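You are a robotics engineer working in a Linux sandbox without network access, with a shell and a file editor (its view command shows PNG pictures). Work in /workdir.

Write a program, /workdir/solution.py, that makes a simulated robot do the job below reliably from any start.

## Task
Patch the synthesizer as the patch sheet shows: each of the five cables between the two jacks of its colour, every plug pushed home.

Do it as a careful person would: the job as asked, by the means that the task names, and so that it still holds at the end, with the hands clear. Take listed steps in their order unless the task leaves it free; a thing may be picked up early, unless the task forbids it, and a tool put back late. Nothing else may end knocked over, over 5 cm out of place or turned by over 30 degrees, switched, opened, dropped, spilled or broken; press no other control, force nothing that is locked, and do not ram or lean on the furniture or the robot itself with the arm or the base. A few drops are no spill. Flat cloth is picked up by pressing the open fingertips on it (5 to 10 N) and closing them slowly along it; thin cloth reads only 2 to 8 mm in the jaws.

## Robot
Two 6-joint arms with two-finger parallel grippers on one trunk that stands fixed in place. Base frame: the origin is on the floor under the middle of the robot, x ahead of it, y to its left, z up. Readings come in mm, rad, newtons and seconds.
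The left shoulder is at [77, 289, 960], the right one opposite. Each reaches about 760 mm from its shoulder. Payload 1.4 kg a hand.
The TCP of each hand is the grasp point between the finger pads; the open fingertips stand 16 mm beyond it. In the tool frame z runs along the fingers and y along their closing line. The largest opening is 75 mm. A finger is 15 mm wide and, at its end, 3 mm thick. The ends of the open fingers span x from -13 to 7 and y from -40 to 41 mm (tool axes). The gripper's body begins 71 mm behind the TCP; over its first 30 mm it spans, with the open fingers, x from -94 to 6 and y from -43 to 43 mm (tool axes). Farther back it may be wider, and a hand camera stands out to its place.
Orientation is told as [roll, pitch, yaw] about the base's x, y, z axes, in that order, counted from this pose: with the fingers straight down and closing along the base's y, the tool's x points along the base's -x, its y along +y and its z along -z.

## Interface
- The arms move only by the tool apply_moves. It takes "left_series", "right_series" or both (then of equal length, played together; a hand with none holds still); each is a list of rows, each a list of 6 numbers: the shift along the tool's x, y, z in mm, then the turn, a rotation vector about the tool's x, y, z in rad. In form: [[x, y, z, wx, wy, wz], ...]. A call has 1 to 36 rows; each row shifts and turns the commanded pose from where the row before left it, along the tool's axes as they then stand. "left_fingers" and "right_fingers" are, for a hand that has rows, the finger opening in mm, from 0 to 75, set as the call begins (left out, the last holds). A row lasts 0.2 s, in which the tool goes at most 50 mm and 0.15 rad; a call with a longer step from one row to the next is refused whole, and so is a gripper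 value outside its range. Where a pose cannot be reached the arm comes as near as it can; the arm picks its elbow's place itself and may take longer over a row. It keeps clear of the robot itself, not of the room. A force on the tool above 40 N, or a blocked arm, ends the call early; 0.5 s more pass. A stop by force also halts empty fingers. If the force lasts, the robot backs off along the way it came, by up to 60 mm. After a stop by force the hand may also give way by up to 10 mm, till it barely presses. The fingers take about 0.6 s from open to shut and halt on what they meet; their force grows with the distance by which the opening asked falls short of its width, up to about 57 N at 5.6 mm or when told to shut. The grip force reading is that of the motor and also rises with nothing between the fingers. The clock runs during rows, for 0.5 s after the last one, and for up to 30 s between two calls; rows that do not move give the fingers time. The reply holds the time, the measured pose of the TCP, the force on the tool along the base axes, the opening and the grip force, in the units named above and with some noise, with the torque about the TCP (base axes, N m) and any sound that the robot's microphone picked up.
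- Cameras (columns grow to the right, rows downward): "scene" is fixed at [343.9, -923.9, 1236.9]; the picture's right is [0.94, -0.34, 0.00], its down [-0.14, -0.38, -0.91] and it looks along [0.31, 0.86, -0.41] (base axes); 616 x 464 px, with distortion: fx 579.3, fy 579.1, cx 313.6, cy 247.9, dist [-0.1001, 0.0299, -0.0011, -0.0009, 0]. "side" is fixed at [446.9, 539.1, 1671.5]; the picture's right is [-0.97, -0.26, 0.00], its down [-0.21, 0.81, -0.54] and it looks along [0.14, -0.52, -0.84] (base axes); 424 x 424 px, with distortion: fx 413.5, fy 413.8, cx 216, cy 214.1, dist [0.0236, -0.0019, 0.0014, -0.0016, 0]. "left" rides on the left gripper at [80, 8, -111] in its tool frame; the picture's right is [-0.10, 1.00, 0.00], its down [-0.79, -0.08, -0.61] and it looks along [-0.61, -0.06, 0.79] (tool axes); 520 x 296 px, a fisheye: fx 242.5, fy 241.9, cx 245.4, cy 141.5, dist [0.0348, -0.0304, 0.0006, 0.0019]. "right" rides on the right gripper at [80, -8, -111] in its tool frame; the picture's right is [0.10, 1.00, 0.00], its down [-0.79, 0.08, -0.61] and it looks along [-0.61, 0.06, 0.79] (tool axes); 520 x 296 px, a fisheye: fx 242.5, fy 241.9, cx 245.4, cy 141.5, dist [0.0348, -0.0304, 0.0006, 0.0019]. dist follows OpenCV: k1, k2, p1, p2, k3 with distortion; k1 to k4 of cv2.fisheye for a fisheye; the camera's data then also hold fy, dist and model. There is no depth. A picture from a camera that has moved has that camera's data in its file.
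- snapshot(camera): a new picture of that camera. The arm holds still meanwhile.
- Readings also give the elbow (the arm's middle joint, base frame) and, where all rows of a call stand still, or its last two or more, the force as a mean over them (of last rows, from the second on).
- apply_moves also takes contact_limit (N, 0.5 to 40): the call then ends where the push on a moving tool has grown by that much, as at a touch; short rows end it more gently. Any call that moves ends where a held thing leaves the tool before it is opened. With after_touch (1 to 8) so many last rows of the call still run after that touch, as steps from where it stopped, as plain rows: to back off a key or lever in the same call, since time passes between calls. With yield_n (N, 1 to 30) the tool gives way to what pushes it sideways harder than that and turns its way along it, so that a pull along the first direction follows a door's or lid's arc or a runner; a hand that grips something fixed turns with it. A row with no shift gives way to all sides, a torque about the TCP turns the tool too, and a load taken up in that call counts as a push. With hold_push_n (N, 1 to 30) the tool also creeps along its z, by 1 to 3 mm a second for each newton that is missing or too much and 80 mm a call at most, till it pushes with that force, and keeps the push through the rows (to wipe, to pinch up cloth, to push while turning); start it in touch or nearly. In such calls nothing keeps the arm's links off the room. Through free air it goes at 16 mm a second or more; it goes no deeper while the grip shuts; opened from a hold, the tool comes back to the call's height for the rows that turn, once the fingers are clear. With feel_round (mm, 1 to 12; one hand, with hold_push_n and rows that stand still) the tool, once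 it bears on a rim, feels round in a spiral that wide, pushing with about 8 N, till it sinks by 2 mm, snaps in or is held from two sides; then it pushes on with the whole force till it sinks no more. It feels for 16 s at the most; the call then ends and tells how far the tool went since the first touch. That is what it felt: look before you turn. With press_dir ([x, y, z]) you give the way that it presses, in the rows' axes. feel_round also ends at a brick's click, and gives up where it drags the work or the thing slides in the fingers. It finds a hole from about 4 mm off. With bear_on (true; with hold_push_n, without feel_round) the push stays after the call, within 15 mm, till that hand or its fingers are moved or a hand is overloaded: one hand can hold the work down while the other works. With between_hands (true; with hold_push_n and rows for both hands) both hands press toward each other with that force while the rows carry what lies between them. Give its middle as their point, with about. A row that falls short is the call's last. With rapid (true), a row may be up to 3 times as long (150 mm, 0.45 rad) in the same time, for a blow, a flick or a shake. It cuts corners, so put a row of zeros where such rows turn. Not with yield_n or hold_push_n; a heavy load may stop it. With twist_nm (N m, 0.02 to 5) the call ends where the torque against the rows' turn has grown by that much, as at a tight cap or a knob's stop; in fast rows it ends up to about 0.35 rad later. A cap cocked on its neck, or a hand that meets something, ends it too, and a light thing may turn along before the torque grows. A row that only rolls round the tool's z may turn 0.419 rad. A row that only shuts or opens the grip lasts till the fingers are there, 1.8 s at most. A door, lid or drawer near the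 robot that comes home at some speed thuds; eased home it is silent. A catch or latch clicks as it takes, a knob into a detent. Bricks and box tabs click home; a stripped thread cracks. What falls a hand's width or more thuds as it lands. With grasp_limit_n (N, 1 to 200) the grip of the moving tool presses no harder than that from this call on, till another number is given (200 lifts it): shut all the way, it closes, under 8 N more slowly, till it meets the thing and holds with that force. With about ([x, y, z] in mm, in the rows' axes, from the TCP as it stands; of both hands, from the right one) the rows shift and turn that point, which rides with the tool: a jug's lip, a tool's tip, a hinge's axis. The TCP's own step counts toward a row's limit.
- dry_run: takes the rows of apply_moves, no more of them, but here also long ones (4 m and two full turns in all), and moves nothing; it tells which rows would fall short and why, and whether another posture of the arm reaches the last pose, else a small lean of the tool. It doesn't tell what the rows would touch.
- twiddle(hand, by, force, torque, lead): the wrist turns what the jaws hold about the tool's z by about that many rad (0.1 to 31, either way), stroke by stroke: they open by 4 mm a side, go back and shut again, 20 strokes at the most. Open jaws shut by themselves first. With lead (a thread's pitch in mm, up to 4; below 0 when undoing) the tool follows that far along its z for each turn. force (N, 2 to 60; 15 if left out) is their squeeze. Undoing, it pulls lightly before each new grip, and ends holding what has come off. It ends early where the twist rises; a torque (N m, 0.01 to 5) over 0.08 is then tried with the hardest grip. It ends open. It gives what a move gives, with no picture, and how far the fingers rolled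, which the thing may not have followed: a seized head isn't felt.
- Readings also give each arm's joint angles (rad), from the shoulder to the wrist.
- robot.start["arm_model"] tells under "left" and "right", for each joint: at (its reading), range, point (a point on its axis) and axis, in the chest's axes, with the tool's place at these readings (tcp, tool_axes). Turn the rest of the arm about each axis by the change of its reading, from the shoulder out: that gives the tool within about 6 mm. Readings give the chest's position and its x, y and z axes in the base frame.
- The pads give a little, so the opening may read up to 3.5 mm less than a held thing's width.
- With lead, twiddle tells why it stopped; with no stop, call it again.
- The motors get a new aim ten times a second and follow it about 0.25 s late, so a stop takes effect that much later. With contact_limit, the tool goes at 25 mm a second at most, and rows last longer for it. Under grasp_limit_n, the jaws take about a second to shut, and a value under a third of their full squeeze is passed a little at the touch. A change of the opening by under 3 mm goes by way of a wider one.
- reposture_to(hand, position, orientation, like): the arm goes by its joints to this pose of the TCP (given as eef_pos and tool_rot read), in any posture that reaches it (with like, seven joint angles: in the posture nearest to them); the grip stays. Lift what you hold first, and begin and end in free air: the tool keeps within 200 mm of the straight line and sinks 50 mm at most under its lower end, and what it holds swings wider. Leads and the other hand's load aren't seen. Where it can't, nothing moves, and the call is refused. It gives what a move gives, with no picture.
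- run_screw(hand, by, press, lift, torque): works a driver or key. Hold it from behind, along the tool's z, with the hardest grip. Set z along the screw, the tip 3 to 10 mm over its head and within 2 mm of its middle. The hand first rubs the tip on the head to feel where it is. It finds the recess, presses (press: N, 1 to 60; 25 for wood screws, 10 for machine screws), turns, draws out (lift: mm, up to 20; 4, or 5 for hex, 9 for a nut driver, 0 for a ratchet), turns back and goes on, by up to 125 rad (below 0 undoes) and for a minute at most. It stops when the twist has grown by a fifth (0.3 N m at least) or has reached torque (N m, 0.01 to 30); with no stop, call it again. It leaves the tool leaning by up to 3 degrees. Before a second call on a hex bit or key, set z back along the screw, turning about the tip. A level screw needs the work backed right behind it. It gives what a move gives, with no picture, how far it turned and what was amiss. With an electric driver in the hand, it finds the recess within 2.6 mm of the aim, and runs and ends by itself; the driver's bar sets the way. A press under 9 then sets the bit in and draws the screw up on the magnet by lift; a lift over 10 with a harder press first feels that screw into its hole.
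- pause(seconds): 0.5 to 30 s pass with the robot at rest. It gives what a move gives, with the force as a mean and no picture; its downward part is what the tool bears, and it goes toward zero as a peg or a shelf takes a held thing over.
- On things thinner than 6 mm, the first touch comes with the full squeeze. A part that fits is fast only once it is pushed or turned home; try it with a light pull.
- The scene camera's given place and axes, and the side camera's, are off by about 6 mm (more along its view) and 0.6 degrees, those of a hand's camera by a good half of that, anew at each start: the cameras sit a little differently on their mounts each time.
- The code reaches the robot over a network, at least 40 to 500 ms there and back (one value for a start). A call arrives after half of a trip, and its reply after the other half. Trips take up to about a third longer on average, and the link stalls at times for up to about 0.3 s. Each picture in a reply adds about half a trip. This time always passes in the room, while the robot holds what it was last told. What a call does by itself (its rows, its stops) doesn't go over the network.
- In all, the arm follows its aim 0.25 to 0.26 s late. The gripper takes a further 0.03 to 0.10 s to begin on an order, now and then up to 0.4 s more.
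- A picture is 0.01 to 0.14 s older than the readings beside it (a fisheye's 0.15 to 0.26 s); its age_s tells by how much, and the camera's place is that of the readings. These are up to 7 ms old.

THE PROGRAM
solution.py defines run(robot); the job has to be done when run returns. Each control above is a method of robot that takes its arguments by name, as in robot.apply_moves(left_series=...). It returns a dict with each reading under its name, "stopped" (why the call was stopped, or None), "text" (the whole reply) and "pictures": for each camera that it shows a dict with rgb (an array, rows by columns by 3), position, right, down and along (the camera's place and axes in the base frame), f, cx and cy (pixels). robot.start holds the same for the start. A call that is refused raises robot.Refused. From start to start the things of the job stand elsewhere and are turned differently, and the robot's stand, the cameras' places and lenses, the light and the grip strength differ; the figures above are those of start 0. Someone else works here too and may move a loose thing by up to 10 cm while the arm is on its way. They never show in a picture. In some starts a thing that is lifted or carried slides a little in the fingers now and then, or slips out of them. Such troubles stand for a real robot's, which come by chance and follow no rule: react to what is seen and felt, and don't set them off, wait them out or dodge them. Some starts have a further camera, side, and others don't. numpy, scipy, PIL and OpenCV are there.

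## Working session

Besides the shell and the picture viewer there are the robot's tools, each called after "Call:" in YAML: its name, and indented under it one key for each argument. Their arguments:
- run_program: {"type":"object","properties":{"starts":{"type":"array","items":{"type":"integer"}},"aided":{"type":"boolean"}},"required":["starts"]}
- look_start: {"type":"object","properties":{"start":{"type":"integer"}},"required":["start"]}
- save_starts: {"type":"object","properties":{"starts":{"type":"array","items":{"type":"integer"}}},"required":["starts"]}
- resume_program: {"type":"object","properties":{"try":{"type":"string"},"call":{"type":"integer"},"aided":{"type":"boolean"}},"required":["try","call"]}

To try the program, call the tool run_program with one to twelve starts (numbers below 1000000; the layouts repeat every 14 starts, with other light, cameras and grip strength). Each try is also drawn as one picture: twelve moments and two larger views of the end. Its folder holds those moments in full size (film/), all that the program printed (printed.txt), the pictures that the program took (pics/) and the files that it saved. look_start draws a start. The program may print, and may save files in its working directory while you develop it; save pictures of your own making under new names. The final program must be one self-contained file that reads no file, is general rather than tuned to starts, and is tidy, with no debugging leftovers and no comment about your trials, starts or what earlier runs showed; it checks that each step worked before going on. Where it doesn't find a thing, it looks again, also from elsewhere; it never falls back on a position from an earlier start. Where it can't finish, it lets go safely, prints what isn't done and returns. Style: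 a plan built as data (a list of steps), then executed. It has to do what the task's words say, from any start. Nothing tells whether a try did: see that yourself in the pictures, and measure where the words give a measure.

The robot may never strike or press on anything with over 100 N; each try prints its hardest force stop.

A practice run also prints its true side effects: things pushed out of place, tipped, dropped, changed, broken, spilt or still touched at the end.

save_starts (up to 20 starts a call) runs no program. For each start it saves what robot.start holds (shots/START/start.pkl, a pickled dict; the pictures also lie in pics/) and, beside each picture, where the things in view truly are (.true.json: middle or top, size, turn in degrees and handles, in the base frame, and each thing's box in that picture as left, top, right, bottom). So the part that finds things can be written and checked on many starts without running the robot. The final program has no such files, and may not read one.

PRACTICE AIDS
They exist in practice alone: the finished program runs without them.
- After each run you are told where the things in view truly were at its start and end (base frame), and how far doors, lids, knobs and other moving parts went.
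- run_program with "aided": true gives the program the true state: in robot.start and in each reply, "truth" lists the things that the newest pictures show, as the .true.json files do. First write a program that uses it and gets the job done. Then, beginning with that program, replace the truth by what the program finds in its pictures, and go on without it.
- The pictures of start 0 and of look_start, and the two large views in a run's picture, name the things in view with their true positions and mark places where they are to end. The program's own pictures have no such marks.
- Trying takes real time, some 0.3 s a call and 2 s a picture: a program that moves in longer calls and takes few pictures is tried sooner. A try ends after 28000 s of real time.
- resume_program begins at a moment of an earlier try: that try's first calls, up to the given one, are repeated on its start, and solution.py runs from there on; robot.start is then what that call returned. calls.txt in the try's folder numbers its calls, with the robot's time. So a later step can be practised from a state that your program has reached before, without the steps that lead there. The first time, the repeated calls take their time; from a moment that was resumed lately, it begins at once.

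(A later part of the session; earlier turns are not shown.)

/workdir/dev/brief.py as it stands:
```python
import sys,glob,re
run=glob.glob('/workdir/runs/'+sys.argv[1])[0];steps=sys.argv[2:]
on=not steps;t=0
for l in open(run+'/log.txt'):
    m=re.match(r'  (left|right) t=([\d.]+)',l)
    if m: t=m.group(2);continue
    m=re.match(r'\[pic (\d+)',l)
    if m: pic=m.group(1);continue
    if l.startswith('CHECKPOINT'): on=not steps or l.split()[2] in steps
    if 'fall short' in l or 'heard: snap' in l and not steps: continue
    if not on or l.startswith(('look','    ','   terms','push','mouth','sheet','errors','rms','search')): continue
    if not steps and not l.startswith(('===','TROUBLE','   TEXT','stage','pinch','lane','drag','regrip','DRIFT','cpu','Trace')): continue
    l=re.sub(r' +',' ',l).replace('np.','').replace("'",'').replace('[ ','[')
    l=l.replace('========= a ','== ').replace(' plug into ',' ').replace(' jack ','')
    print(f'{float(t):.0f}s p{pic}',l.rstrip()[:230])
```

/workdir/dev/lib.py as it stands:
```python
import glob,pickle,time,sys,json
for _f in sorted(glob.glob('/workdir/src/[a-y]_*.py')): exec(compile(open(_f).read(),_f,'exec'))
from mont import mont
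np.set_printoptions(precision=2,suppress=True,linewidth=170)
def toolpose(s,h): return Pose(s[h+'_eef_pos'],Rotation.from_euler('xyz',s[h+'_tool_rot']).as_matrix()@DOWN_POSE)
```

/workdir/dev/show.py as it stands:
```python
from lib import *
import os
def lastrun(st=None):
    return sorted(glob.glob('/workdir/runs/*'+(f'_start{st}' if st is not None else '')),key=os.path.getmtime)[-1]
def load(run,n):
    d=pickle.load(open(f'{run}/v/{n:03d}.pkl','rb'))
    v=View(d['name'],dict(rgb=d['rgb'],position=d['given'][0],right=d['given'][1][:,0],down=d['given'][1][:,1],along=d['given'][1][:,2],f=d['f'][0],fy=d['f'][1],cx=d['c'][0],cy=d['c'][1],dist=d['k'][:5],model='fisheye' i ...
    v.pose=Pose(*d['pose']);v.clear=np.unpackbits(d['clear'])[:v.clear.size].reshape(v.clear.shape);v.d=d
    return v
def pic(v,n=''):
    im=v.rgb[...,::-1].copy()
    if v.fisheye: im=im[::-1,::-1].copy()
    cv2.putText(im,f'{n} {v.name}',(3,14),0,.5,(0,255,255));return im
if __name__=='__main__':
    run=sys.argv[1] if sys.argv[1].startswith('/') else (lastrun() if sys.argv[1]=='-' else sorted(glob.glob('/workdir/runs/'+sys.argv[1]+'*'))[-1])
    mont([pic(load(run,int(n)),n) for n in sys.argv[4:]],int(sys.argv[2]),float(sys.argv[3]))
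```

```bash
cd /workdir/dev && for s in 14 15 17; do echo "#### $s"; python brief.py 017_start$s | cut -c1-150; done
```

```text
#### 14
113s p18 == green OUT5
189s p25 regrip [0.1 -0.8 -0.7]
201s p25 == blue IN5
311s p36 == blue OUT4
384s p43 regrip [0.1 0. -0.9]
398s p43 == green IN4
476s p50 == purple IN6
518s p54 stage cost 8.6 at [-35. -320. -45.5] heading 0 rise 0 roll 0
581s p63  TEXT [stopped in row 4 (right hand): the force on the tool passed its limit at 53 N (the readings are from after the stop); the commanded po
587s p64 == purple IN6
703s p76 == purple OUT3
793s p86 == yellow OUT1
871s p93 regrip [-0.2 1.5 -0. ]
891s p93 == yellow IN1
973s p101 == red OUT2
1053s p108 regrip [-1. 0.7 -0.8]
1073s p108 == red IN3
1163s p116 cpu 161.22174046499998
#### 15
102s p18 == green OUT5
225s p30 == blue IN5
307s p38 == blue OUT4
383s p45 regrip [-0.4 0.2 0.2]
396s p45 == green IN4
503s p56 == purple IN6
554s p61 drag left from [186.4 92.3 -51.5] to [127.3 223.5 -51.5] tilt 45 roll 38 upright 0.3
554s p61 stage cost 8.8 at [-35. -320. -45.5] heading -0 rise 0 roll 0
621s p71 == purple IN6
866s p96 regrip [0. -0.6 -0.9]
883s p96 == purple OUT3
975s p106 == yellow OUT1
1122s p121 regrip [0.4 0.8 0.2]
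1140s p121 == yellow IN1
1210s p128 == red OUT2
1282s p136 pinch left at [121.8 317.7 -51.5] tilt 32 yaw 42 cost 2.0 room 36
1282s p136 lane cost 7.3 at [-55. 260. -45.5] heading -0 yaw -73
1282s p136 stage cost 7.2 at [-35. 320. -45.5] heading -0 rise 0 roll 0
1328s p145 == red OUT2
1501s p162 regrip [0.4 -1.4 -1.1]
1514s p162 == red IN3
1574s p170 TROUBLE no hand gets at the red plug
1580s p170 cpu 285.19451213599996
#### 17
120s p18 == green OUT5
204s p26 regrip [0.6 1.9 0.8]
221s p26 == blue IN5
236s p28 DRIFT (float64(6.364950169559181), float64(2.886268019203726)) 29
266s p31 DRIFT (float64(6.433718039215689), float64(0.1778830191469252)) 25
311s p35 regrip [0.4 -0.6 1.2]
328s p35 == blue OUT4
463s p49 regrip [0.8 0.4 1.4]
481s p49 == green IN4
696s p72 regrip [-0. 1.7 1.3]
713s p72 == purple IN6
725s p73 DRIFT (float64(5.378180123931482), float64(3.4346634058713668)) 19
750s p75 DRIFT (float64(5.212887318434606), float64(3.2651842798971984)) 21
778s p77 drag left from [192.4 88.3 -51.5] to [199.6 172. -51.5] tilt 55 roll 32 upright 0
778s p77 stage cost 8.3 at [-35. -320. -45.5] heading 75 rise 0 roll 0
806s p78 TROUBLE the plugs body is not in the jaws (they read 0.0 mm)
813s p78 == purple IN6
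834s p81 TROUBLE the plug is no longer where it was seen
841s p81 == purple IN6
896s p86 drag left from [188.9 92.6 -51.5] to [195.8 176.4 -51.5] tilt 50 roll 42 upright 0
896s p86 stage cost 8.3 at [-35. -320. -45.5] heading 75 rise 0 roll 0
929s p87 TROUBLE the plugs body is not in the jaws (they read 0.0 mm)
935s p87 == purple IN6
940s p88 DRIFT (float64(6.949248080673332), float64(3.8162141451053913)) 20
980s p92 stage cost 8.8 at [-35. -320. -45.5] heading -0 rise 0 roll 0
1001s p93 TROUBLE the plugs body is not in the jaws (they read 1.7 mm)
1007s p93 == purple IN6
1013s p94 DRIFT (float64(12.625697142171903), float64(8.03156024132386)) 21
1077s p101 stage cost 8.7 at [-15. -320. -45.5] heading -75 rise 0 roll 0
1104s p102 TROUBLE the plugs body is not in the jaws (they read 0.0 mm)
1109s p102 == yellow OUT1
1151s p107 DRIFT (float64(5.21136314604471), float64(1.4462645242446917)) 26
1217s p113 regrip [1.1 -0.6 2.2]
1234s p113  TEXT [the left forearm leant on something, up to 8 N]
1237s p113 == yellow IN1
1237s p113  TEXT [the left forearm leant on something, up to 6 N]
1356s p123 regrip [0.8 -0.1 2.5]
1379s p123 regrip [0.4 0.4 1.2]
1398s p123 == purple IN6
1413s p124 DRIFT (float64(6.479065057489885), float64(4.399773344935852)) 16
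1435s p127 stage cost 8.6 at [-35. -320. -45.5] heading 60 rise 0 roll 0
1453s p128 TROUBLE the plugs body is not in the jaws (they read 0.0 mm)
1460s p128 == purple IN6
1502s p133 stage cost 8.7 at [-35. -320. -45.5] heading 60 rise 0 roll 0
1584s p143 cpu 304.71884821599997
```

```bash
cd /workdir/dev && for s in 18 19 20 21 23 24 25; do echo "#### $s"; python brief.py 017_start$s | grep -v regrip | sed 's/float64//g' | cut -c1-120; done
```

```text
#### 18
100s p18 == green OUT5
189s p26 == blue IN5
255s p33 == blue OUT4
400s p43 TROUBLE the plug does not snap in
408s p43 == blue OUT4
495s p45 TROUBLE the plug does not snap in
499s p45 == blue OUT4
586s p47 TROUBLE the plug does not snap in
590s p47 == blue OUT4
676s p49 TROUBLE the plug does not snap in
681s p49 == blue OUT4
765s p51 TROUBLE the plug does not snap in
769s p51 == purple IN6
824s p56 pinch left at [188. 104.4 -51.5] tilt 52 yaw -35 cost 3.7 room 3
824s p56 drag left from [184.7 91.8 -51.5] to [127.1 223.8 -51.5] tilt 45 roll 38 upright 0.3
824s p56 TROUBLE no hand gets at the purple cable
834s p56 == blue OUT4
922s p58 TROUBLE the plug does not snap in
926s p58 == blue OUT4
1013s p60 TROUBLE the plug does not snap in
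1018s p60 == blue OUT4
1104s p62 TROUBLE the plug does not snap in
1108s p62 == blue OUT4
1192s p64 TROUBLE the plug does not snap in
1196s p64 == blue OUT4
1280s p66 TROUBLE the plug does not snap in
1284s p66 == purple IN6
1338s p71 pinch left at [189.8 103.7 -51.5] tilt 52 yaw -35 cost 3.5 room 4
1338s p71 drag left from [186.2 92. -51.5] to [128.5 223.9 -51.5] tilt 45 roll 38 upright 0.3
1338s p71 TROUBLE no hand gets at the purple cable
1348s p71 == blue OUT4
1434s p73 TROUBLE the plug does not snap in
1438s p73 == blue OUT4
1522s p75 TROUBLE the plug does not snap in
1526s p75 == blue OUT4
1611s p77 TROUBLE the plug does not snap in
1615s p77 cpu 141.48215685300002
#### 19
516s p67 == yellow OUT1
646s p80 == yellow IN1
776s p92 == red OUT2
954s p109 == green OUT5
1085s p124 TROUBLE no loose green plug is in sight
1091s p124 == green OUT5
1218s p139 TROUBLE no loose green plug is in sight
1224s p139 == green OUT5
1347s p153 TROUBLE no loose green plug is in sight
1353s p153 == green OUT5
1470s p167 TROUBLE no loose green plug is in sight
1477s p167 == green OUT5
1589s p181 TROUBLE no loose green plug is in sight
1595s p181 cpu 296.72761524000003
#### 20
103s p18 == green OUT5
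217s p27 == blue IN5
302s p34 == blue OUT4
470s p50 == green IN4
559s p58 == purple IN6
603s p62 stage cost 8.4 at [-35. -320. -45.5] heading 60 rise 0 roll 0
672s p72 == purple IN6
743s p80 TROUBLE the plug sits too badly in the hand to reach its jack
758s p80 stage cost 7.1 at [-35. -240. -45.5] heading -30 rise 0 roll 0
775s p81 == purple IN6
941s p98 == purple OUT3
1130s p118 == yellow OUT1
1182s p123 pinch left at [127.3 250.2 -51.5] tilt 36 yaw -58 cost 1.4 room 39
1182s p123 lane cost 9.9 at [-55. 260. -45.5] heading 0 yaw -74
1231s p132 == yellow OUT1
1345s p143 == yellow IN1
1440s p150 == red OUT2
1534s p159 == red IN3
1646s p168 cpu 257.188848436
#### 21
93s p18 == green OUT5
163s p26 == blue IN5
221s p33 == blue OUT4
319s p43 == green IN4
476s p63 == purple IN6
524s p68 TROUBLE no hand gets at the purple cable
534s p68 == yellow OUT1
595s p75 == yellow IN1
666s p82 == purple IN6
717s p86 TROUBLE the plugs body is not in the jaws (they read 0.0 mm)
723s p86 == purple IN6
802s p95 TROUBLE the plug sits too badly in the hand to reach its jack
822s p95 stage cost 8.6 at [-55. -260. -36.8] heading 0 rise 30 roll 0
841s p96 == purple IN6
898s p105 TROUBLE the plug does not show in the hand
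911s p105 stage cost 7.7 at [-55. -340. -45.5] heading 30 rise 0 roll -20
926s p106 == purple IN6
934s p108 DRIFT ((8.618322700259762), (1.9608936452747163)) 18
940s p109 DRIFT ((7.596388886158521), (1.6982216257855498)) 25
986s p115 TROUBLE the plug does not show in the hand
1003s p115 stage cost 6.7 at [-35. -240. -45.5] heading -45 rise 0 roll 0
1019s p116 == red OUT2
1101s p124 == purple IN6
1169s p133 TROUBLE the plug does not show in the hand
1183s p133 stage cost 7.2 at [-55. -320. -45.5] heading 15 rise 0 roll -20
1198s p134 == purple IN6
1264s p143 TROUBLE the plug does not show in the hand
1280s p143 stage cost 6.4 at [-55. -240. -45.5] heading -15 rise 0 roll 0
1294s p144 == purple IN6
1356s p153 TROUBLE the plug does not show in the hand
1368s p153 stage cost 6.2 at [-55. -320. -45.5] heading 0 rise 0 roll 0
1381s p154 == purple IN6
1445s p163 TROUBLE the plug does not show in the hand
1456s p163 stage cost 6.4 at [-55. -240. -45.5] heading -15 rise 0 roll 0
1469s p164 == purple IN6
1529s p173 TROUBLE the plug does not show in the hand
1541s p173 stage cost 6.2 at [-55. -320. -45.5] heading 0 rise 0 roll 0
1554s p174 cpu 306.314285555
#### 23
104s p18 == green OUT5
188s p25 == blue IN5
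266s p32 == blue OUT4
314s p38 TROUBLE the plug sits too badly in the hand to reach its jack
332s p38 stage cost 3.8 at [5. -360. -45.5] heading 90 rise 0 roll 0
348s p39 == blue OUT4
447s p49 == green IN4
545s p60 == purple IN6
580s p63 TROUBLE the plugs body is not in the jaws (they read 0.0 mm)
586s p63 == purple IN6
626s p68 stage cost 8.4 at [-15. -320. -45.5] heading 75 rise 0 roll 0
645s p69 TROUBLE the plugs body is not in the jaws (they read 0.0 mm)
652s p69 == purple IN6
719s p79 stage cost 8.5 at [-15. -320. -45.5] heading 75 rise 0 roll 0
745s p82 TROUBLE the right arm finds no free way
754s p82 stage cost 7.6 at [-55. -260. -45.5] heading -0 rise 0 roll 0
765s p82  TEXT [stopped in row 3 (right hand): the force on the tool passed its limit at 54 N (the readings are from aft
774s p83 == purple IN6
824s p90 TROUBLE the plug sits too badly in the hand to reach its jack
836s p90 stage cost 7.0 at [-55. -340. -45.5] heading -0 rise 0 roll 0
851s p91 == purple IN6
952s p101 == purple OUT3
1073s p112 stage cost 9.2 at [-35. -320. -45.5] heading -75 rise 0 roll 20
1081s p112  TEXT [heard: pop]
1129s p120 == purple IN6
1140s p122 DRIFT ((6.194354310810412), (0.6662145176656363)) 28
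1174s p125 DRIFT ((6.575581621268165), (0.2997017698636455)) 28
1260s p132 == purple OUT3
1316s p140 TROUBLE the plug sits too badly in the hand to reach its jack
1341s p140 stage cost 6.8 at [-55. -360. -45.5] heading 90 rise 0 roll 0
1367s p141 == yellow OUT1
1465s p149 == yellow IN1
1533s p156 == purple OUT3
1639s p165 cpu 279.713145552
#### 24
100s p18 == green OUT5
192s p26 == blue IN5
260s p33 == blue OUT4
312s p39 TROUBLE the plug sits too badly in the hand to reach its jack
330s p39 stage cost 3.6 at [5. -360. -45.5] heading 105 rise 0 roll 0
349s p40 == blue OUT4
420s p47 == green IN4
500s p55 == purple IN6
543s p59 pinch left at [189.8 104.6 -51.5] tilt 48 yaw -41 cost 2.4 room 17
543s p59 stage cost 12.2 at [-35. -320. -36.8] heading 75 rise 30 roll -60
543s p59 TROUBLE no hand gets at the purple cable
560s p59 == yellow OUT1
646s p66 == yellow IN1
727s p73 == purple IN6
769s p77 pinch left at [194.2 102.4 -51.5] tilt 48 yaw -34 cost 2.5 room 7
769s p77 drag left from [185.1 92.3 -51.5] to [111.8 216.3 -51.5] tilt 45 roll 14 upright 0.3
769s p77 lane cost 10.5 at [-15. 220. -45.5] heading 15 yaw -53
769s p77 stage cost 12.2 at [-35. -320. -36.8] heading 75 rise 30 roll -60
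800s p81 == purple IN6
853s p86 stage cost 12.8 at [-35. -320. -36.8] heading 75 rise 30 roll -60
883s p89 TROUBLE the left arm finds no free way
893s p89 stage cost 13.1 at [-55. -320. -36.8] heading 45 rise 30 roll -60
930s p90 == purple IN6
1046s p100 == purple OUT3
1082s p105 stage cost 3.7 at [-35. -360. -45.5] heading 90 rise 0 roll 0
1143s p108 == purple OUT3
1225s p117 == red OUT2
1327s p124 == red IN3
1417s p131 cpu 266.532967142
#### 25
106s p18 == green OUT5
226s p29 == blue IN5
439s p55 TROUBLE the pin does not find the jack
454s p55 stage cost 9.8 at [-55. -300. -45.5] heading 0 rise 0 roll 0
469s p56 == blue IN5
534s p65 TROUBLE the plug sits too badly in the hand to reach its jack
549s p65 stage cost 12.4 at [-35. -220. -36.8] heading -75 rise 30 roll 0
571s p66 == blue IN5
611s p70 TROUBLE the plugs body is not in the jaws (they read 22.0 mm)
617s p70 == blue IN5
652s p73 TROUBLE the plugs body is not in the jaws (they read 0.0 mm)
658s p73 == blue IN5
781s p83 == blue OUT4
796s p85 stage cost 3.7 at [-55. -360. -45.5] heading 75 rise 0 roll 0
826s p88 == blue OUT4
981s p104 TROUBLE the plug has slipped
996s p104 == purple IN6
1032s p108 TROUBLE no hand gets at the purple cable
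1040s p108 == blue OUT4
1052s p110 TROUBLE the plug does not stand in its jack
1058s p110 == blue OUT4
1099s p113 TROUBLE the plugs body is not in the jaws (they read 0.7 mm)
1106s p113 == blue OUT4
1189s p120 == green IN4
1207s p122 stage cost 2.5 at [5. -320. -45.5] heading 90 rise 0 roll 0
1234s p125 == green IN4
1315s p132 == purple IN6
1359s p136 stage cost 8.0 at [-35. -340. -45.5] heading 75 rise 0 roll 0
1374s p137 TROUBLE the plug is no longer where it was seen
1381s p137 == purple IN6
1406s p141 stage cost 8.0 at [-35. -340. -45.5] heading 75 rise 0 roll 0
1430s p144 TROUBLE the right arm finds no free way
1439s p144 stage cost 8.0 at [-55. -260. -45.5] heading 0 rise 0 roll 0
1448s p144  TEXT [stopped in row 1 (right hand): the held thing left the tool; the commanded pose is now the measured on
1458s p144 == purple IN6
1556s p155 cpu 271.839628872
```

```bash
cd /workdir/dev && grep -n "heard\|=====\|enter tip\|^push" ../runs/017_start18/log.txt | sed -n 1,32p | cut -c1-160; python show.py 017_start19 3 1 13 14 15 16 17 18
```

```text
80:========= a green plug into OUT jack 5
134:enter tip [-1.3  0.7 -8.8] [-1.1 -1.   3.9]
136:push 5 tip [ -2.    1.5 -11.1] [ 0.6 -0.2  6.5] 0
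145:push 5 tip [ -1.9   0.8 -12.5] [-2.  -1.1  6.1] 0
147:push 8 tip [ -2.5   1.2 -16.1] [ 0.7 -2.1  8.2] 0
148:   TEXT ['heard: snap']
150:push 11 tip [ -3.9   0.2 -20.1] [2.4 0.7 7.6] 1
156:========= a blue plug into IN jack 5
203:enter tip [ 0.2 -0.7 -8.2] [-0.2 -0.3  2.8]
205:push 5 tip [ -0.2  -0.6 -10.5] [-1.  -0.7  5.6] 0
207:push 8 tip [ -0.4  -1.1 -12.3] [-0.7  0.3  9.2] 0
208:   TEXT ['heard: snap']
210:push 11 tip [ -1.4  -0.1 -16.9] [ 0.7 -0.1  9.5] 1
216:========= a blue plug into OUT jack 4
266:enter tip [ 0.4 -0.7 -3. ] [-4.9 -1.4  7.1]
291:enter tip [-0.4 -0.5 -8.1] [-1.9 -1.1  4.5]
293:push 5 tip [-2.2  1.2 -9.9] [6.3 1.2 2.9] 0
302:push 5 tip [ -3.6   1.8 -10.9] [ 2.  -0.8  1.5] 0
304:push 8 tip [ -4.3   1.7 -13.8] [ 0.3 -0.4  7. ] 0
306:push 11 tip [ -4.9   0.3 -18.7] [1.9 0.3 8. ] 0
308:push 14 tip [ -6.6   1.1 -21.4] [5.7 2.8 7.4] 0
310:push 17 tip [ -8.4  -0.1 -23.6] [ 3.2  2.2 11.7] 0
319:push 5 tip [ -5.8   3.3 -11.2] [3.5 1.  3.6] 0
321:push 8 tip [ -6.6   3.2 -12.8] [-0.3 -0.2  7.8] 0
323:push 11 tip [ -7.1   2.1 -14.6] [-0.7 -0.9 11.4] 0
325:push 14 tip [ -7.2   1.2 -16. ] [-2.9 -0.9 17.1] 0
327:push 17 tip [ -8.3  -0.6 -18.3] [-3.2 -1.2 19.9] 0
336:push 5 tip [ -5.2   2.1 -12.8] [-0.9  0.3  7.3] 0
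338:push 8 tip [ -5.2   1.4 -13.7] [-1.7 -0.6  9.1] 0
340:push 11 tip [ -6.2   0.7 -15.7] [-2.9  0.  13. ] 0
342:push 14 tip [ -7.    0.4 -17. ] [-1.7 -1.2 16.5] 0
344:push 17 tip [ -8.8   0.5 -18.5] [-1.  -0.9 16.6] 0
```

View /workdir/dev/m.png

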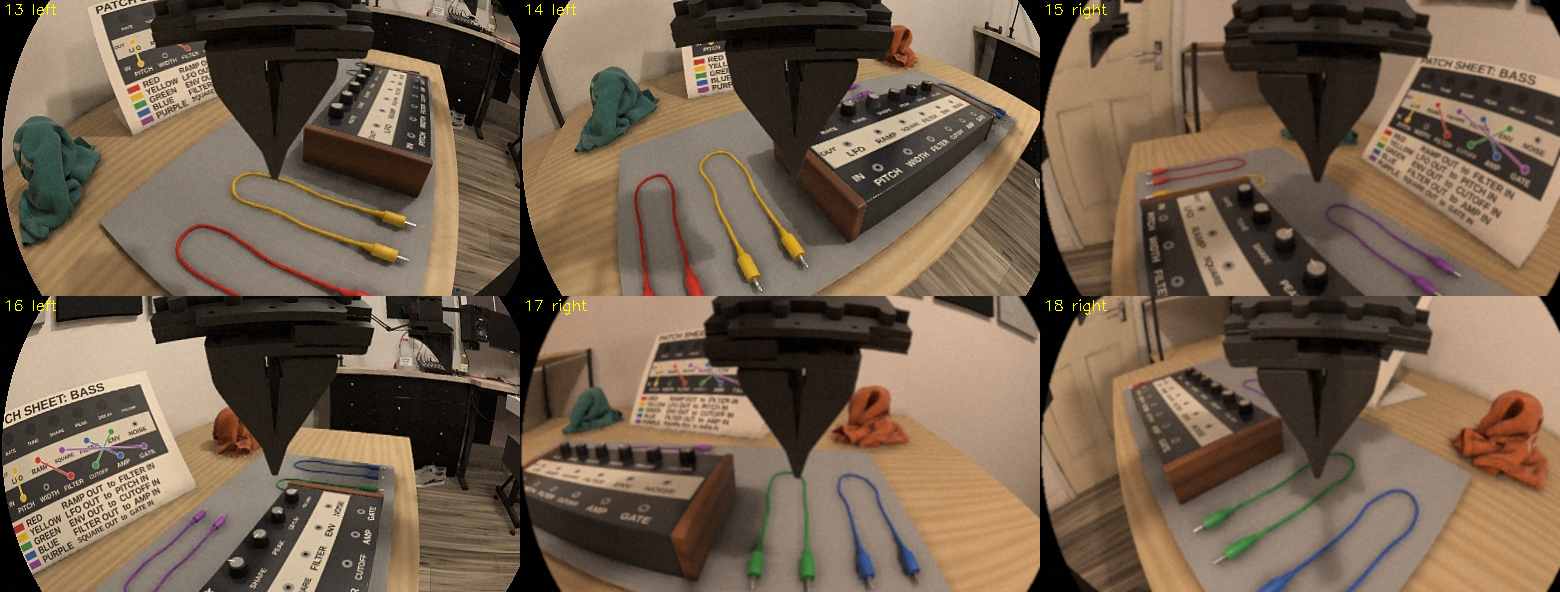

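```bash
cd /workdir && cat src/b_cam.py
```

```text
# ---------------------------------------------------------------- cameras

# Hue and its tolerance (degrees), and the least saturation, of each cable.
COLOURS = {"red": (0, 10, .45), "yellow": (47, 9, .53), "green": (131, 26, .28),
           "blue": (221, 16, .36), "purple": (281, 24, .28)}


class View:
    """A picture with its lens and its pose in the base frame (axes: right, down, along)."""

    def __init__(self, name, data):
        self.name, self.rgb = name, np.ascontiguousarray(data["rgb"])
        u, _, vt = np.linalg.svd(np.array([data["right"], data["down"], data["along"]], float).T)
        self.given = self.pose = Pose(data["position"], u @ vt)
        self.f = np.array([data["f"], data.get("fy", data["f"])], float)
        self.c = np.array([data["cx"], data["cy"]], float)
        self.k = np.r_[np.array(data.get("dist", []), float), np.zeros(5)]
        self.fisheye = data.get("model") == "fisheye"
        self.size = np.array(self.rgb.shape[1::-1])
        self.colours, self.doubt = {}, 2.5
        self.clear = np.ones(self.rgb.shape[:2], np.uint8)
        if self.fisheye:
            pixels = np.stack(np.meshgrid(*map(np.arange, self.size)), -1)
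            self.clear[norm((pixels - self.c) / self.f) > 1.07] = 0

    def colour(self, name):
        """How clearly each pixel has this cable's colour, from 0 to 1."""
        if name not in self.colours:
            hue, tolerance, least = COLOURS[name]
            smooth = cv2.GaussianBlur(self.rgb.astype(np.float32) / 255, (0, 0), 0.6)
            h, s, v = cv2.split(cv2.cvtColor(smooth, cv2.COLOR_RGB2HSV))
            off = abs((h - hue + 180) % 360 - 180) / tolerance
            self.colours[name] = (np.clip(2.5 - 2 * off, 0, 1) * np.clip(.5 + (s - least) / .16, 0, 1)
                                  * np.clip(s * v / .04 - .7, 0, 1))
        return self.colours[name]

    def cable_pixels(self):
        return (sum(self.colour(name) for name in COLOURS) > .4).astype(np.uint8)

    def lens(self, q):
        k = self.k
        if self.fisheye:
            r = np.hypot(q[..., 0], q[..., 1])
            t = np.arctan2(r, q[..., 2])
            s = np.minimum(t * t, 2.)
            scale = t * (1 + s * (k[0] + s * (k[1] + s * (k[2] + s * k[3])))) / np.maximum(r, 1e-9)
            return q[..., :2] * scale[..., None] * self.f + self.c
        depth = np.maximum(q[..., 2], 1e-3)
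        x, y = q[..., 0] / depth, q[..., 1] / depth
        s = np.minimum(x * x + y * y, 1.2)
        m = 1 + s * (k[0] + s * (k[1] + s * k[4]))
        return np.stack([x * m + 2 * k[2] * x * y + k[3] * (s + 2 * x * x),
                         y * m + k[2] * (s + 2 * y * y) + 2 * k[3] * x * y], -1) * self.f + self.c

    def project(self, points, pose=None):
        return self.lens((pose or self.pose).inv() @ points)

    def rays(self, pixels):
        pixels = np.asarray(pixels, float)
        n = (pixels - self.c) / self.f
        for _ in range(10):
            if self.fisheye:
                t = norm(n)[..., None]
                q = np.concatenate([n * np.sinc(t / np.pi), np.cos(t)], -1)
            else:
                q = np.concatenate([n, np.ones_like(n[..., :1])], -1)
            n = n + (pixels - self.lens(q)) / self.f
        return unit(q) @ self.pose.R.T

    def on_level(self, pixels, z):
        rays = self.rays(pixels)
        return self.pose.p + rays * ((z - self.pose.p[2]) / np.minimum(rays[..., 2], -1e-3))[..., None]

    def sample(self, image, pixels):
        """The image's values at these pixels, zero outside it."""
        shape = pixels.shape[:-1]
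        uv = np.clip(pixels, -99, 9999).astype(np.float32).reshape(-1, shape[-1], 2)
        return cv2.remap(image, uv[..., 0], uv[..., 1], cv2.INTER_LINEAR).reshape(shape + image.shape[2:])

    def hide(self, points, margin):
        """Mark what lies behind the hull of these points as not to be used."""
        local = self.pose.inv() @ np.reshape(points, (-1, 3))
        local = local[local[:, 2] > 0.15 * norm(local)]
        if len(local) > 2:
            hull = cv2.convexHull(np.round(np.clip(self.lens(local), -3000, 3000)).astype(np.int32))
            cv2.fillConvexPoly(self.clear, hull, 0)
            cv2.polylines(self.clear, [hull], True, 0, 2 * margin + 1)

    def hide_hand(self, tool, opening, margin):
        for side in (-1, 1):
            corners = finger_corners(side, opening)
            for i in range(len(corners) - 1):
                self.hide(tool @ corners[i:i + 2], margin)
        self.hide(tool @ list(itertools.product((-94, 7), (-64, 0, 64), (-60, -100))), margin)


def pose_jacobian(view, pose, points):
    """Pixels of the points and their derivatives by Pose.nudged."""
    pixels = view.project(points, pose)
    steps = np.diag([.01, .01, .01, 1e-5, 1e-5, 1e-5])
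    return pixels, np.stack([(view.project(points, pose.nudged(s)) - pixels) / s.sum() for s in steps], -1)


# ---------------------------------------------------------------- the synthesizer's panel

PITCH, COLUMNS, ROW_X = 48., 6, {"OUT": 0., "IN": -46.}
JACKS = list(itertools.product(ROW_X, range(COLUMNS)))
PANEL_HEIGHT = 51.5
STRIP = (-25., 16., 156.)
FACE_X, FACE_Y, FACE_RES = (-72., 42.), (-162., 162.), 0.5


def jack_place(jack):
    row, column = jack
    return np.array([ROW_X[row], PITCH * ((COLUMNS - 1) / 2 - column), 0.])


JACK_PLACES = np.array([jack_place(jack) for jack in JACKS])


def plane_grid(x_range, y_range, res, z=0.):
    x, y = np.meshgrid(np.arange(*x_range, res) + res / 2, np.arange(*y_range, res) + res / 2, indexing="ij")
    return np.stack([x, y, np.full_like(x, z)], -1)


def masked_correlation(image, seen, patch, least=0.5):
    """Normalised correlation of a patch with an image of which only some pixels count."""
    def slide(a, b):
        return cv2.matchTemplate(a.astype(np.float32), b.astype(np.float32), cv2.TM_CCORR)
    ones, patch = np.ones_like(patch), patch - patch.mean()
    image = (image - (image * seen).sum() / max(seen.sum(), 1)) * seen
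    n = np.maximum(slide(seen, ones), 1)
    si, sp = slide(image, ones), slide(seen, patch)
    spread_i = np.maximum(slide(image * image, ones) - si * si / n, 0) + 1e-4 * n
    spread_p = np.maximum(slide(seen, patch * patch) - sp * sp / n, 0) + 2e-3 * n
    score = (slide(image, patch) - si * sp / n) / np.sqrt(spread_i * spread_p)
    return np.where(n > least * patch.size, score, -1), n / patch.size


def peak(score):
    """The highest score with its place to a fraction of a cell; None if it lies on the border."""
    i, j = np.unravel_index(score.argmax(), score.shape)
    if not (0 < i < score.shape[0] - 1 and 0 < j < score.shape[1] - 1) or score[i - 1:i + 2, j - 1:j + 2].min() < -.9:
        return None
    s = score[i - 1:i + 2, j - 1:j + 2].astype(float)
    slope = np.array([s[2, 1] - s[0, 1], s[1, 2] - s[1, 0]]) / 2
    cross = (s[2, 2] + s[0, 0] - s[0, 2] - s[2, 0]) / 4
    curve = np.array([[s[2, 1] + s[0, 1] - 2 * s[1, 1], cross], [cross, s[1, 2] + s[1, 0] - 2 * s[1, 1]]])
    return s[1, 1], np.array([i, j]) + np.clip(-np.linalg.solve(curve - 1e-6 * np.eye(2), slope), -1, 1)


class Face:
    """The panel's printed face: drawn from its measures at first, then learnt from pictures."""

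    def __init__(self):
        grid = plane_grid(FACE_X, FACE_Y, FACE_RES)
        x, y = grid[..., 0], grid[..., 1]
        self.look = np.where((x > STRIP[0]) & (x < STRIP[1]) & (abs(y) < STRIP[2]), .9, .2).astype(np.float32)
        self.patches = []
        for row, column in JACKS:
            jack = jack_place((row, column))
            r = norm(grid - jack)
            self.look[r < 5.2] = .58
            self.look[r < 2.1] = .05
            self.look[(abs(x - jack[0] + 14.5) < 3.5) & (abs(y - jack[1]) < 15)] = .55
            self.patches.append((jack + [6, 0, 0], 14, 14) if row == "OUT" else (jack, 9, 14))
        self.total, self.weight = 1e-3 * self.look, np.full_like(self.look, 1e-3)
        self.learnt = False

    @staticmethod
    def rectified(view, pose, margin, res):
        """The picture's brightness on the panel's plane, and where that is free of hands and cables."""
        grid = plane_grid((FACE_X[0] - margin, FACE_X[1] + margin), (FACE_Y[0] - margin, FACE_Y[1] + margin), res)
        pixels = view.project(grid, pose)
        free = view.clear * (cv2.dilate(view.cable_pixels(), np.ones((3, 3))) == 0)
        grey = view.rgb.astype(np.float32).mean(-1) / 255
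        return view.sample(grey, pixels), (view.sample(free.astype(np.float32), pixels) > .99).astype(np.float32)

    def search(self, view, pose, margin, turns, scales, res=2.):
        """The best match of the whole face when the camera is shifted, turned and scaled about the panel."""
        patch = cv2.resize(self.look, None, fx=FACE_RES / res, fy=FACE_RES / res, interpolation=cv2.INTER_AREA)
        best = (-1, pose)
        for turn, scale in itertools.product(turns, scales):
            tried = Pose(R=rot([0, 0, turn])) @ Pose(pose.p * scale, pose.R)
            score, share = masked_correlation(*self.rectified(view, tried, margin, res), patch, 0.4)
            score = score * share ** 0.25
            i, j = np.unravel_index(score.argmax(), score.shape)
            if score[i, j] > best[0]:
                best = (score[i, j], tried.shifted([margin - i * res, margin - j * res, 0]))
        return best

    def matches(self, view, pose, margin, res):
        """Points of the face and the pixels at which their surroundings are found."""
        grey, seen = self.rectified(view, pose, margin, res)
        look = cv2.resize(self.look, None, fx=FACE_RES / res, fy=FACE_RES / res, interpolation=cv2.INTER_AREA)
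        look = cv2.GaussianBlur(look, (0, 0), 0.7 / res)
        m, points, found = round(2 * margin / res), [], []
        for centre, half_x, half_y in self.patches:
            i0, i1 = (round((centre[0] + s * half_x - FACE_X[0]) / res) for s in (-1, 1))
            j0, j1 = (round((centre[1] + s * half_y - FACE_Y[0]) / res) for s in (-1, 1))
            window = np.s_[i0:i1 + m, j0:j1 + m]
            best = peak(masked_correlation(grey[window], seen[window], look[i0:i1, j0:j1], 0.6)[0])
            if best and best[0] > 0.6:
                points.append(centre)
                found.append(centre + np.r_[best[1] * res - margin, 0])
        return np.reshape(points, (-1, 3)), view.project(np.reshape(found, (-1, 3)), pose)

    def register(self, view, guess, spread, margins=(12, 6, 3, 3)):
        """The camera's pose in the panel frame, its information matrix and the points that agree; or None."""
        prior = np.diag(np.repeat(spread, 3) ** -2.)
        pose, rng = guess, np.random.default_rng(0)
        for margin in margins:
            points, found = self.matches(view, pose, margin, 1. if margin > 4 else FACE_RES)
            if len(points) < 4:
                return None
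            pixels, J = pose_jacobian(view, pose, points)

            def step(weights):
                info = np.einsum("n,nki,nkj->ij", weights, J, J)
                pull = np.einsum("n,nki,nk->i", weights, J, found - pixels) - prior @ pose.minus(guess)
                return np.linalg.solve(info + prior, pull), info

            def agreement(d, tolerance):
                return 1 / (1 + (norm(found - pixels - J @ d) / tolerance) ** 2) ** 2

            tolerance = max(0.9, margin / 4)
            trials = [step(10. * (rng.permutation(len(points)) < 3))[0] for _ in range(60)]
            d = max(trials, key=lambda t: agreement(t, tolerance).sum())
            for _ in range(5):
                d, info = step(10 * agreement(d, tolerance))
                pose = pose.nudged(d)
                pixels, J = pose_jacobian(view, pose, points)
                d = np.zeros(6)
        good = points[norm(found - pixels) < 0.9]
        return (pose, info, good) if len(good) >= max(5, 0.5 * len(points)) else None

    def learn(self, view, pose):
        """Take over the labels from a registered picture, the more the finer it shows them."""
        grey, seen = self.rectified(view, pose, 0, FACE_RES)
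        grid = plane_grid(FACE_X, FACE_Y, FACE_RES)
        x = grid[..., 0]
        levels = []
        for rows in (((x > 8) & (x < 13)) | (abs(x + 7.5) < 1), (abs(x + 33) < 4) | (abs(x - 22) < 2)):
            counted = seen * rows * (abs(grid[..., 1]) < 150)
            share = ndimage.gaussian_filter1d(counted.sum(0), 20) + 1e-6
            levels.append(ndimage.gaussian_filter1d((grey * counted).sum(0), 20) / share)
            seen = seen * (share > 2)
        light, dark = levels
        grey = .2 + .7 * (grey - dark) / np.maximum(light - dark, .05)
        weight = seen * (light - dark > .1) * (pose.p[2] / norm(grid - pose.p) ** 2 * 250) ** 4
        self.total, self.weight = self.total + weight * np.clip(grey, 0, 1.1), self.weight + weight
        self.look = (self.total / self.weight).astype(np.float32)
        if not self.learnt:
            self.learnt = True
            for column in range(COLUMNS):
                y = jack_place(("OUT", column))[1]
                self.patches += [(np.array([x, y + side * 11, 0]), half, 12)
                                 for x, half in ((-19, 11), (-61, 8)) for side in (-1, 1)]
                self.patches.append((np.array([24, y, 0]), 13, 20))
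            self.patches += [(np.array([0, 146, 0]), 9, 14), (np.array([-46, 144, 0]), 8, 12),
                             (np.array([12, -150, 0]), 10, 10), (np.array([-22, -150, 0]), 10, 10)]
```

```bash
cd /workdir/dev && sed -n 290,312p ../runs/017_start18/log.txt | cut -c1-200; grep -n "heard" ../runs/017_start18/log.txt | head; grep -n "^gap\|SEAT" ../runs/017_start18/log.txt | head -6;  echo; sed -n '/^\[pic 13 /,/^\[pic 23 /p' ../runs/017_start19/log.txt | grep -v "^  left\|^  right\|fall short" | cut -c1-200 | head -60; grep -n "^errors\|^rms\|^panel" ../runs/017_start19/log.txt
```

```text
  right t=335.9 rows=9 at=[512.9 -73.3 820.7] err=[2.1 2.6 9.3] F=[-1.9 -1.1  4.5] w=10.4 {} 
enter tip [-0.4 -0.5 -8.1] [-1.9 -1.1  4.5]
  right t=337.5 rows=4 at=[510.7 -72.  818.7] err=[ 5.8  6.6 19.5] F=[6.3 1.2 2.9] w=10.4 {} 
push 5 tip [-2.2  1.2 -9.9] [6.3 1.2 2.9] 0
  right t=338.9 rows=3 at=[511.8 -72.7 820.5] err=[-0.7  0.9  1.8] F=[0.9 0.6 0. ] w=10.4 {} 
  right t=340.3 rows=3 at=[511.4 -71.7 820.7] err=[-0.4  1.   0.2] F=[ 1.2 -0.4 -1.8] w=10.4 {} 
  right t=342.1 rows=5 at=[511.5 -71.9 820.6] err=[-0.3  0.8  0.1] F=[0.1 0.  0.8] w=16.3 {'right_fingers': 16.0} 
  right t=343.9 rows=5 at=[509.4 -71.6 823.1] err=[-1.1  0.1 -0.9] F=[ 0.9  1.5 -1.1] w=16.3 {} 
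  right t=345.3 rows=3 at=[510.  -71.9 823.2] err=[-1.1 -0.3 -1.4] F=[ 0.2  0.1 -0.4] w=16.3 {} 
  right t=347.1 rows=5 at=[509.6 -71.7 823.4] err=[-1.5 -0.1 -1.2] F=[ 0.7  0.2 -0.4] w=10.3 {'right_fingers': 0.0} 
regrip [-0.8 -0.1 -0.6]
  right t=348.7 rows=4 at=[507.8 -70.7 821.2] err=[ 9.5  7.  15.6] F=[ 2.  -0.8  1.5] w=10.3 {} 
push 5 tip [ -3.6   1.8 -10.9] [ 2.  -0.8  1.5] 0
  right t=350.3 rows=4 at=[507.3 -70.6 818.3] err=[16.2 11.  24.2] F=[ 0.3 -0.4  7. ] w=10.3 {} 
push 8 tip [ -4.3   1.7 -13.8] [ 0.3 -0.4  7. ] 0
  right t=351.9 rows=4 at=[506.7 -72.1 813.4] err=[23.3 13.6 31.2] F=[1.9 0.3 8. ] w=10.3 {} 
push 11 tip [ -4.9   0.3 -18.7] [1.9 0.3 8. ] 0
  right t=353.4 rows=4 at=[505.2 -71.4 810.8] err=[29.7 18.6 38.4] F=[5.7 2.8 7.4] w=10.3 {} 
push 14 tip [ -6.6   1.1 -21.4] [5.7 2.8 7.4] 0
  right t=355.0 rows=4 at=[503.8 -72.5 808.8] err=[36.4 22.  44.5] F=[ 3.2  2.2 11.7] w=10.3 {} 
push 17 tip [ -8.4  -0.1 -23.6] [ 3.2  2.2 11.7] 0
  right t=356.8 rows=5 at=[508.1 -70.1 816.7] err=[-1.6  1.6 -1.9] F=[3.6 0.  0.5] w=10.3 {} 
  right t=358.2 rows=3 at=[507.7 -70.1 816.3] err=[-0.4  0.  -0.4] F=[ 6.   1.4 -0.8] w=10.3 {} 
148:   TEXT ['heard: snap']
208:   TEXT ['heard: snap']
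362:gap ('OUT', 3) 0.8 evidence 1.27 of 2
445:gap ('OUT', 3) 1.0 evidence 1.29 of 2
528:gap ('OUT', 3) 1.0 evidence 1.38 of 2
611:gap ('OUT', 3) 0.9 evidence 1.38 of 2
726:gap ('OUT', 3) 0.9 evidence 1.34 of 2
810:gap ('OUT', 3) 1.1 evidence 1.31 of 2

[pic 13 left]
look left (29, array([-3.9,  1.6, -3.9,  0.2,  0.3, -0.4]))
[pic 14 left]
look left (44, array([ 0.7,  0.9, -0.9,  0.2, -0.1,  0.2]))
[pic 15 right]
look right (22, array([ 0.1, -0.6,  0.7,  0. ,  0.1, -0. ]))
[pic 16 left]
look left (26, array([ 0.7, -1.7,  0.7, -0.4,  0.3, -0.1]))
[pic 17 right]
look right (36, array([ 0.2, -1.9, -1.2, -0.3,  0.1, -0.2]))
[pic 18 right]
look right (42, array([-0.3, -3.4,  0.3, -0. ,  0.2, -0.1]))
    red at [-42.7 312.1 -45.5] heading 1 rise -1 evidence 1.25
    red at [-49.1 356.6 -46.8] heading -3 rise 1 evidence -0.38
LYING red ['[-42.7 312.1 -45.5] head -0 rise -1 ev 1.2'] TRUE ['[-51.8 357.  -45.5] head 0 rise 0', '[-51.5 313.  -45.5] head 0 rise 0']
    yellow at [-49.4 217.9 -44.3] heading 3 rise 1 evidence 1.52
    yellow at [-47.4 259.6 -49.2] heading 2 rise -0 evidence 0.74
LYING yellow ['[-49.4 217.9 -44.3] head 2 rise 1 ev 1.5', '[-47.4 259.6 -49.2] head 1 rise -0 ev 0.7'] TRUE ['[-51.4 262.  -45.5] head 0 rise 0', '[-51.2 218.  -45.5] head 0 rise 0']
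    green at [ -48.4 -260.8  -45.7] heading 1 rise -3 evidence 0.28
    green at [ -47.4 -216.3  -47.2] heading 4 rise -10 evidence 0.19
    green at [308.3 420.3 -40.5] heading 23 rise 39 evidence -2.83
    green at [271.7 223.4  29.1] heading -135 rise -10 evidence -0.98
    green at [272.8 278.4  53.6] heading -143 rise 1 evidence -1.00
    green at [291.3 248.3  29.4] heading 167 rise 22 evidence -0.90
LYING green [] TRUE ['[ -49.8 -218.1  -45.5] head 0 rise 0', '[ -49.6 -262.1  -45.5] head 0 rise 0']
    blue at [ -49.7 -311.8  -45.6] heading 2 rise -2 evidence -0.36
    blue at [ -47.4 -357.5  -49.5] heading -64 rise -51 evidence -1.14
LYING blue [] TRUE ['[ -49.5 -313.1  -45.5] head 0 rise 0', '[ -49.2 -357.1  -45.5] head 0 rise 0']
    purple at [167.  -78.4 -49. ] heading 12 rise -45 evidence -0.78
LYING purple [] TRUE ['[165.6 -77.9 -45.5] head 90 rise 0', '[209.6 -77.6 -45.5] head 90 rise 0']
[pic 19 left]
look left (28, array([-2.6,  0.7, -2.8,  0.2,  0.3, -0.3]))
[pic 20 left]
look left (44, array([ 0.4,  0.8, -0.7,  0.1, -0. ,  0.1]))
    green at [289.9 418.  -37.7] heading -145 rise 48 evidence -1.38
    green at [310.1 426.  -23.6] heading -138 rise -52 evidence -1.93
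    green at [300.  426.9 -13. ] heading 25 rise -10 evidence -1.92
    green at [300.3 419.3 -33.1] heading 60 rise 64 evidence -1.84
LYING green [] TRUE ['[ -49.8 -218.1  -45.5] head 0 rise 0', '[ -49.6 -262.1  -45.5] head 0 rise 0']
[pic 21 right]
look right (44, array([-0.6, -2.2, -0.9, -0.2,  0.1, -0. ]))
[pic 22 right]
look right (34, array([ 0.2, -3.4,  0.9,  0.1,  0.1, -0.1]))
    green at [ -48.3 -216.1  -46.7] heading 0 rise -0 evidence 0.15
    green at [ -48.6 -260.3  -46.7] heading -0 rise -1 evidence 0.19
    green at [297.5 420.9 -43.9] heading 57 rise -31 evidence -2.53
    green at [219.2 222.1  38.9] heading -153 rise -17 evidence -0.97
    green at [293.5 213.2  24.8] heading 92 rise 78 evidence -0.96
    green at [177.4 161.8  48.3] heading -22 rise 45 evidence -1.00
LYING green [] TRUE ['[ -49.8 -218.1  -45.5] head 0 rise 0', '[ -49.6 -262.1  -45.5] head 0 rise 0']
[pic 23 right]
36:rms 0.5873537500207971
37:errors left [ 0.1  0.1  0.1  2.4  0.4 -3. ] [-1.8 -0.4  1.9] [-0.2 -0.1 -0.   0.4  0.1  0.2] [ 0.6  0.6 -0.8] [10.7  1.8 -2.9]
38:errors right [ 0.1 -0.   0.2  1.  -2.5  1.6] [ 3.8  0.  -2.8] [-0.6 -0.4  0.   0.2  0.1  0.2] [-0.6 -0.6  0.9] [3.6 5.6 0. ]
39:panel [523.1 -49.  795.3] 0.6688551899118902 TRUE [522.  -48.  795.5]
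```

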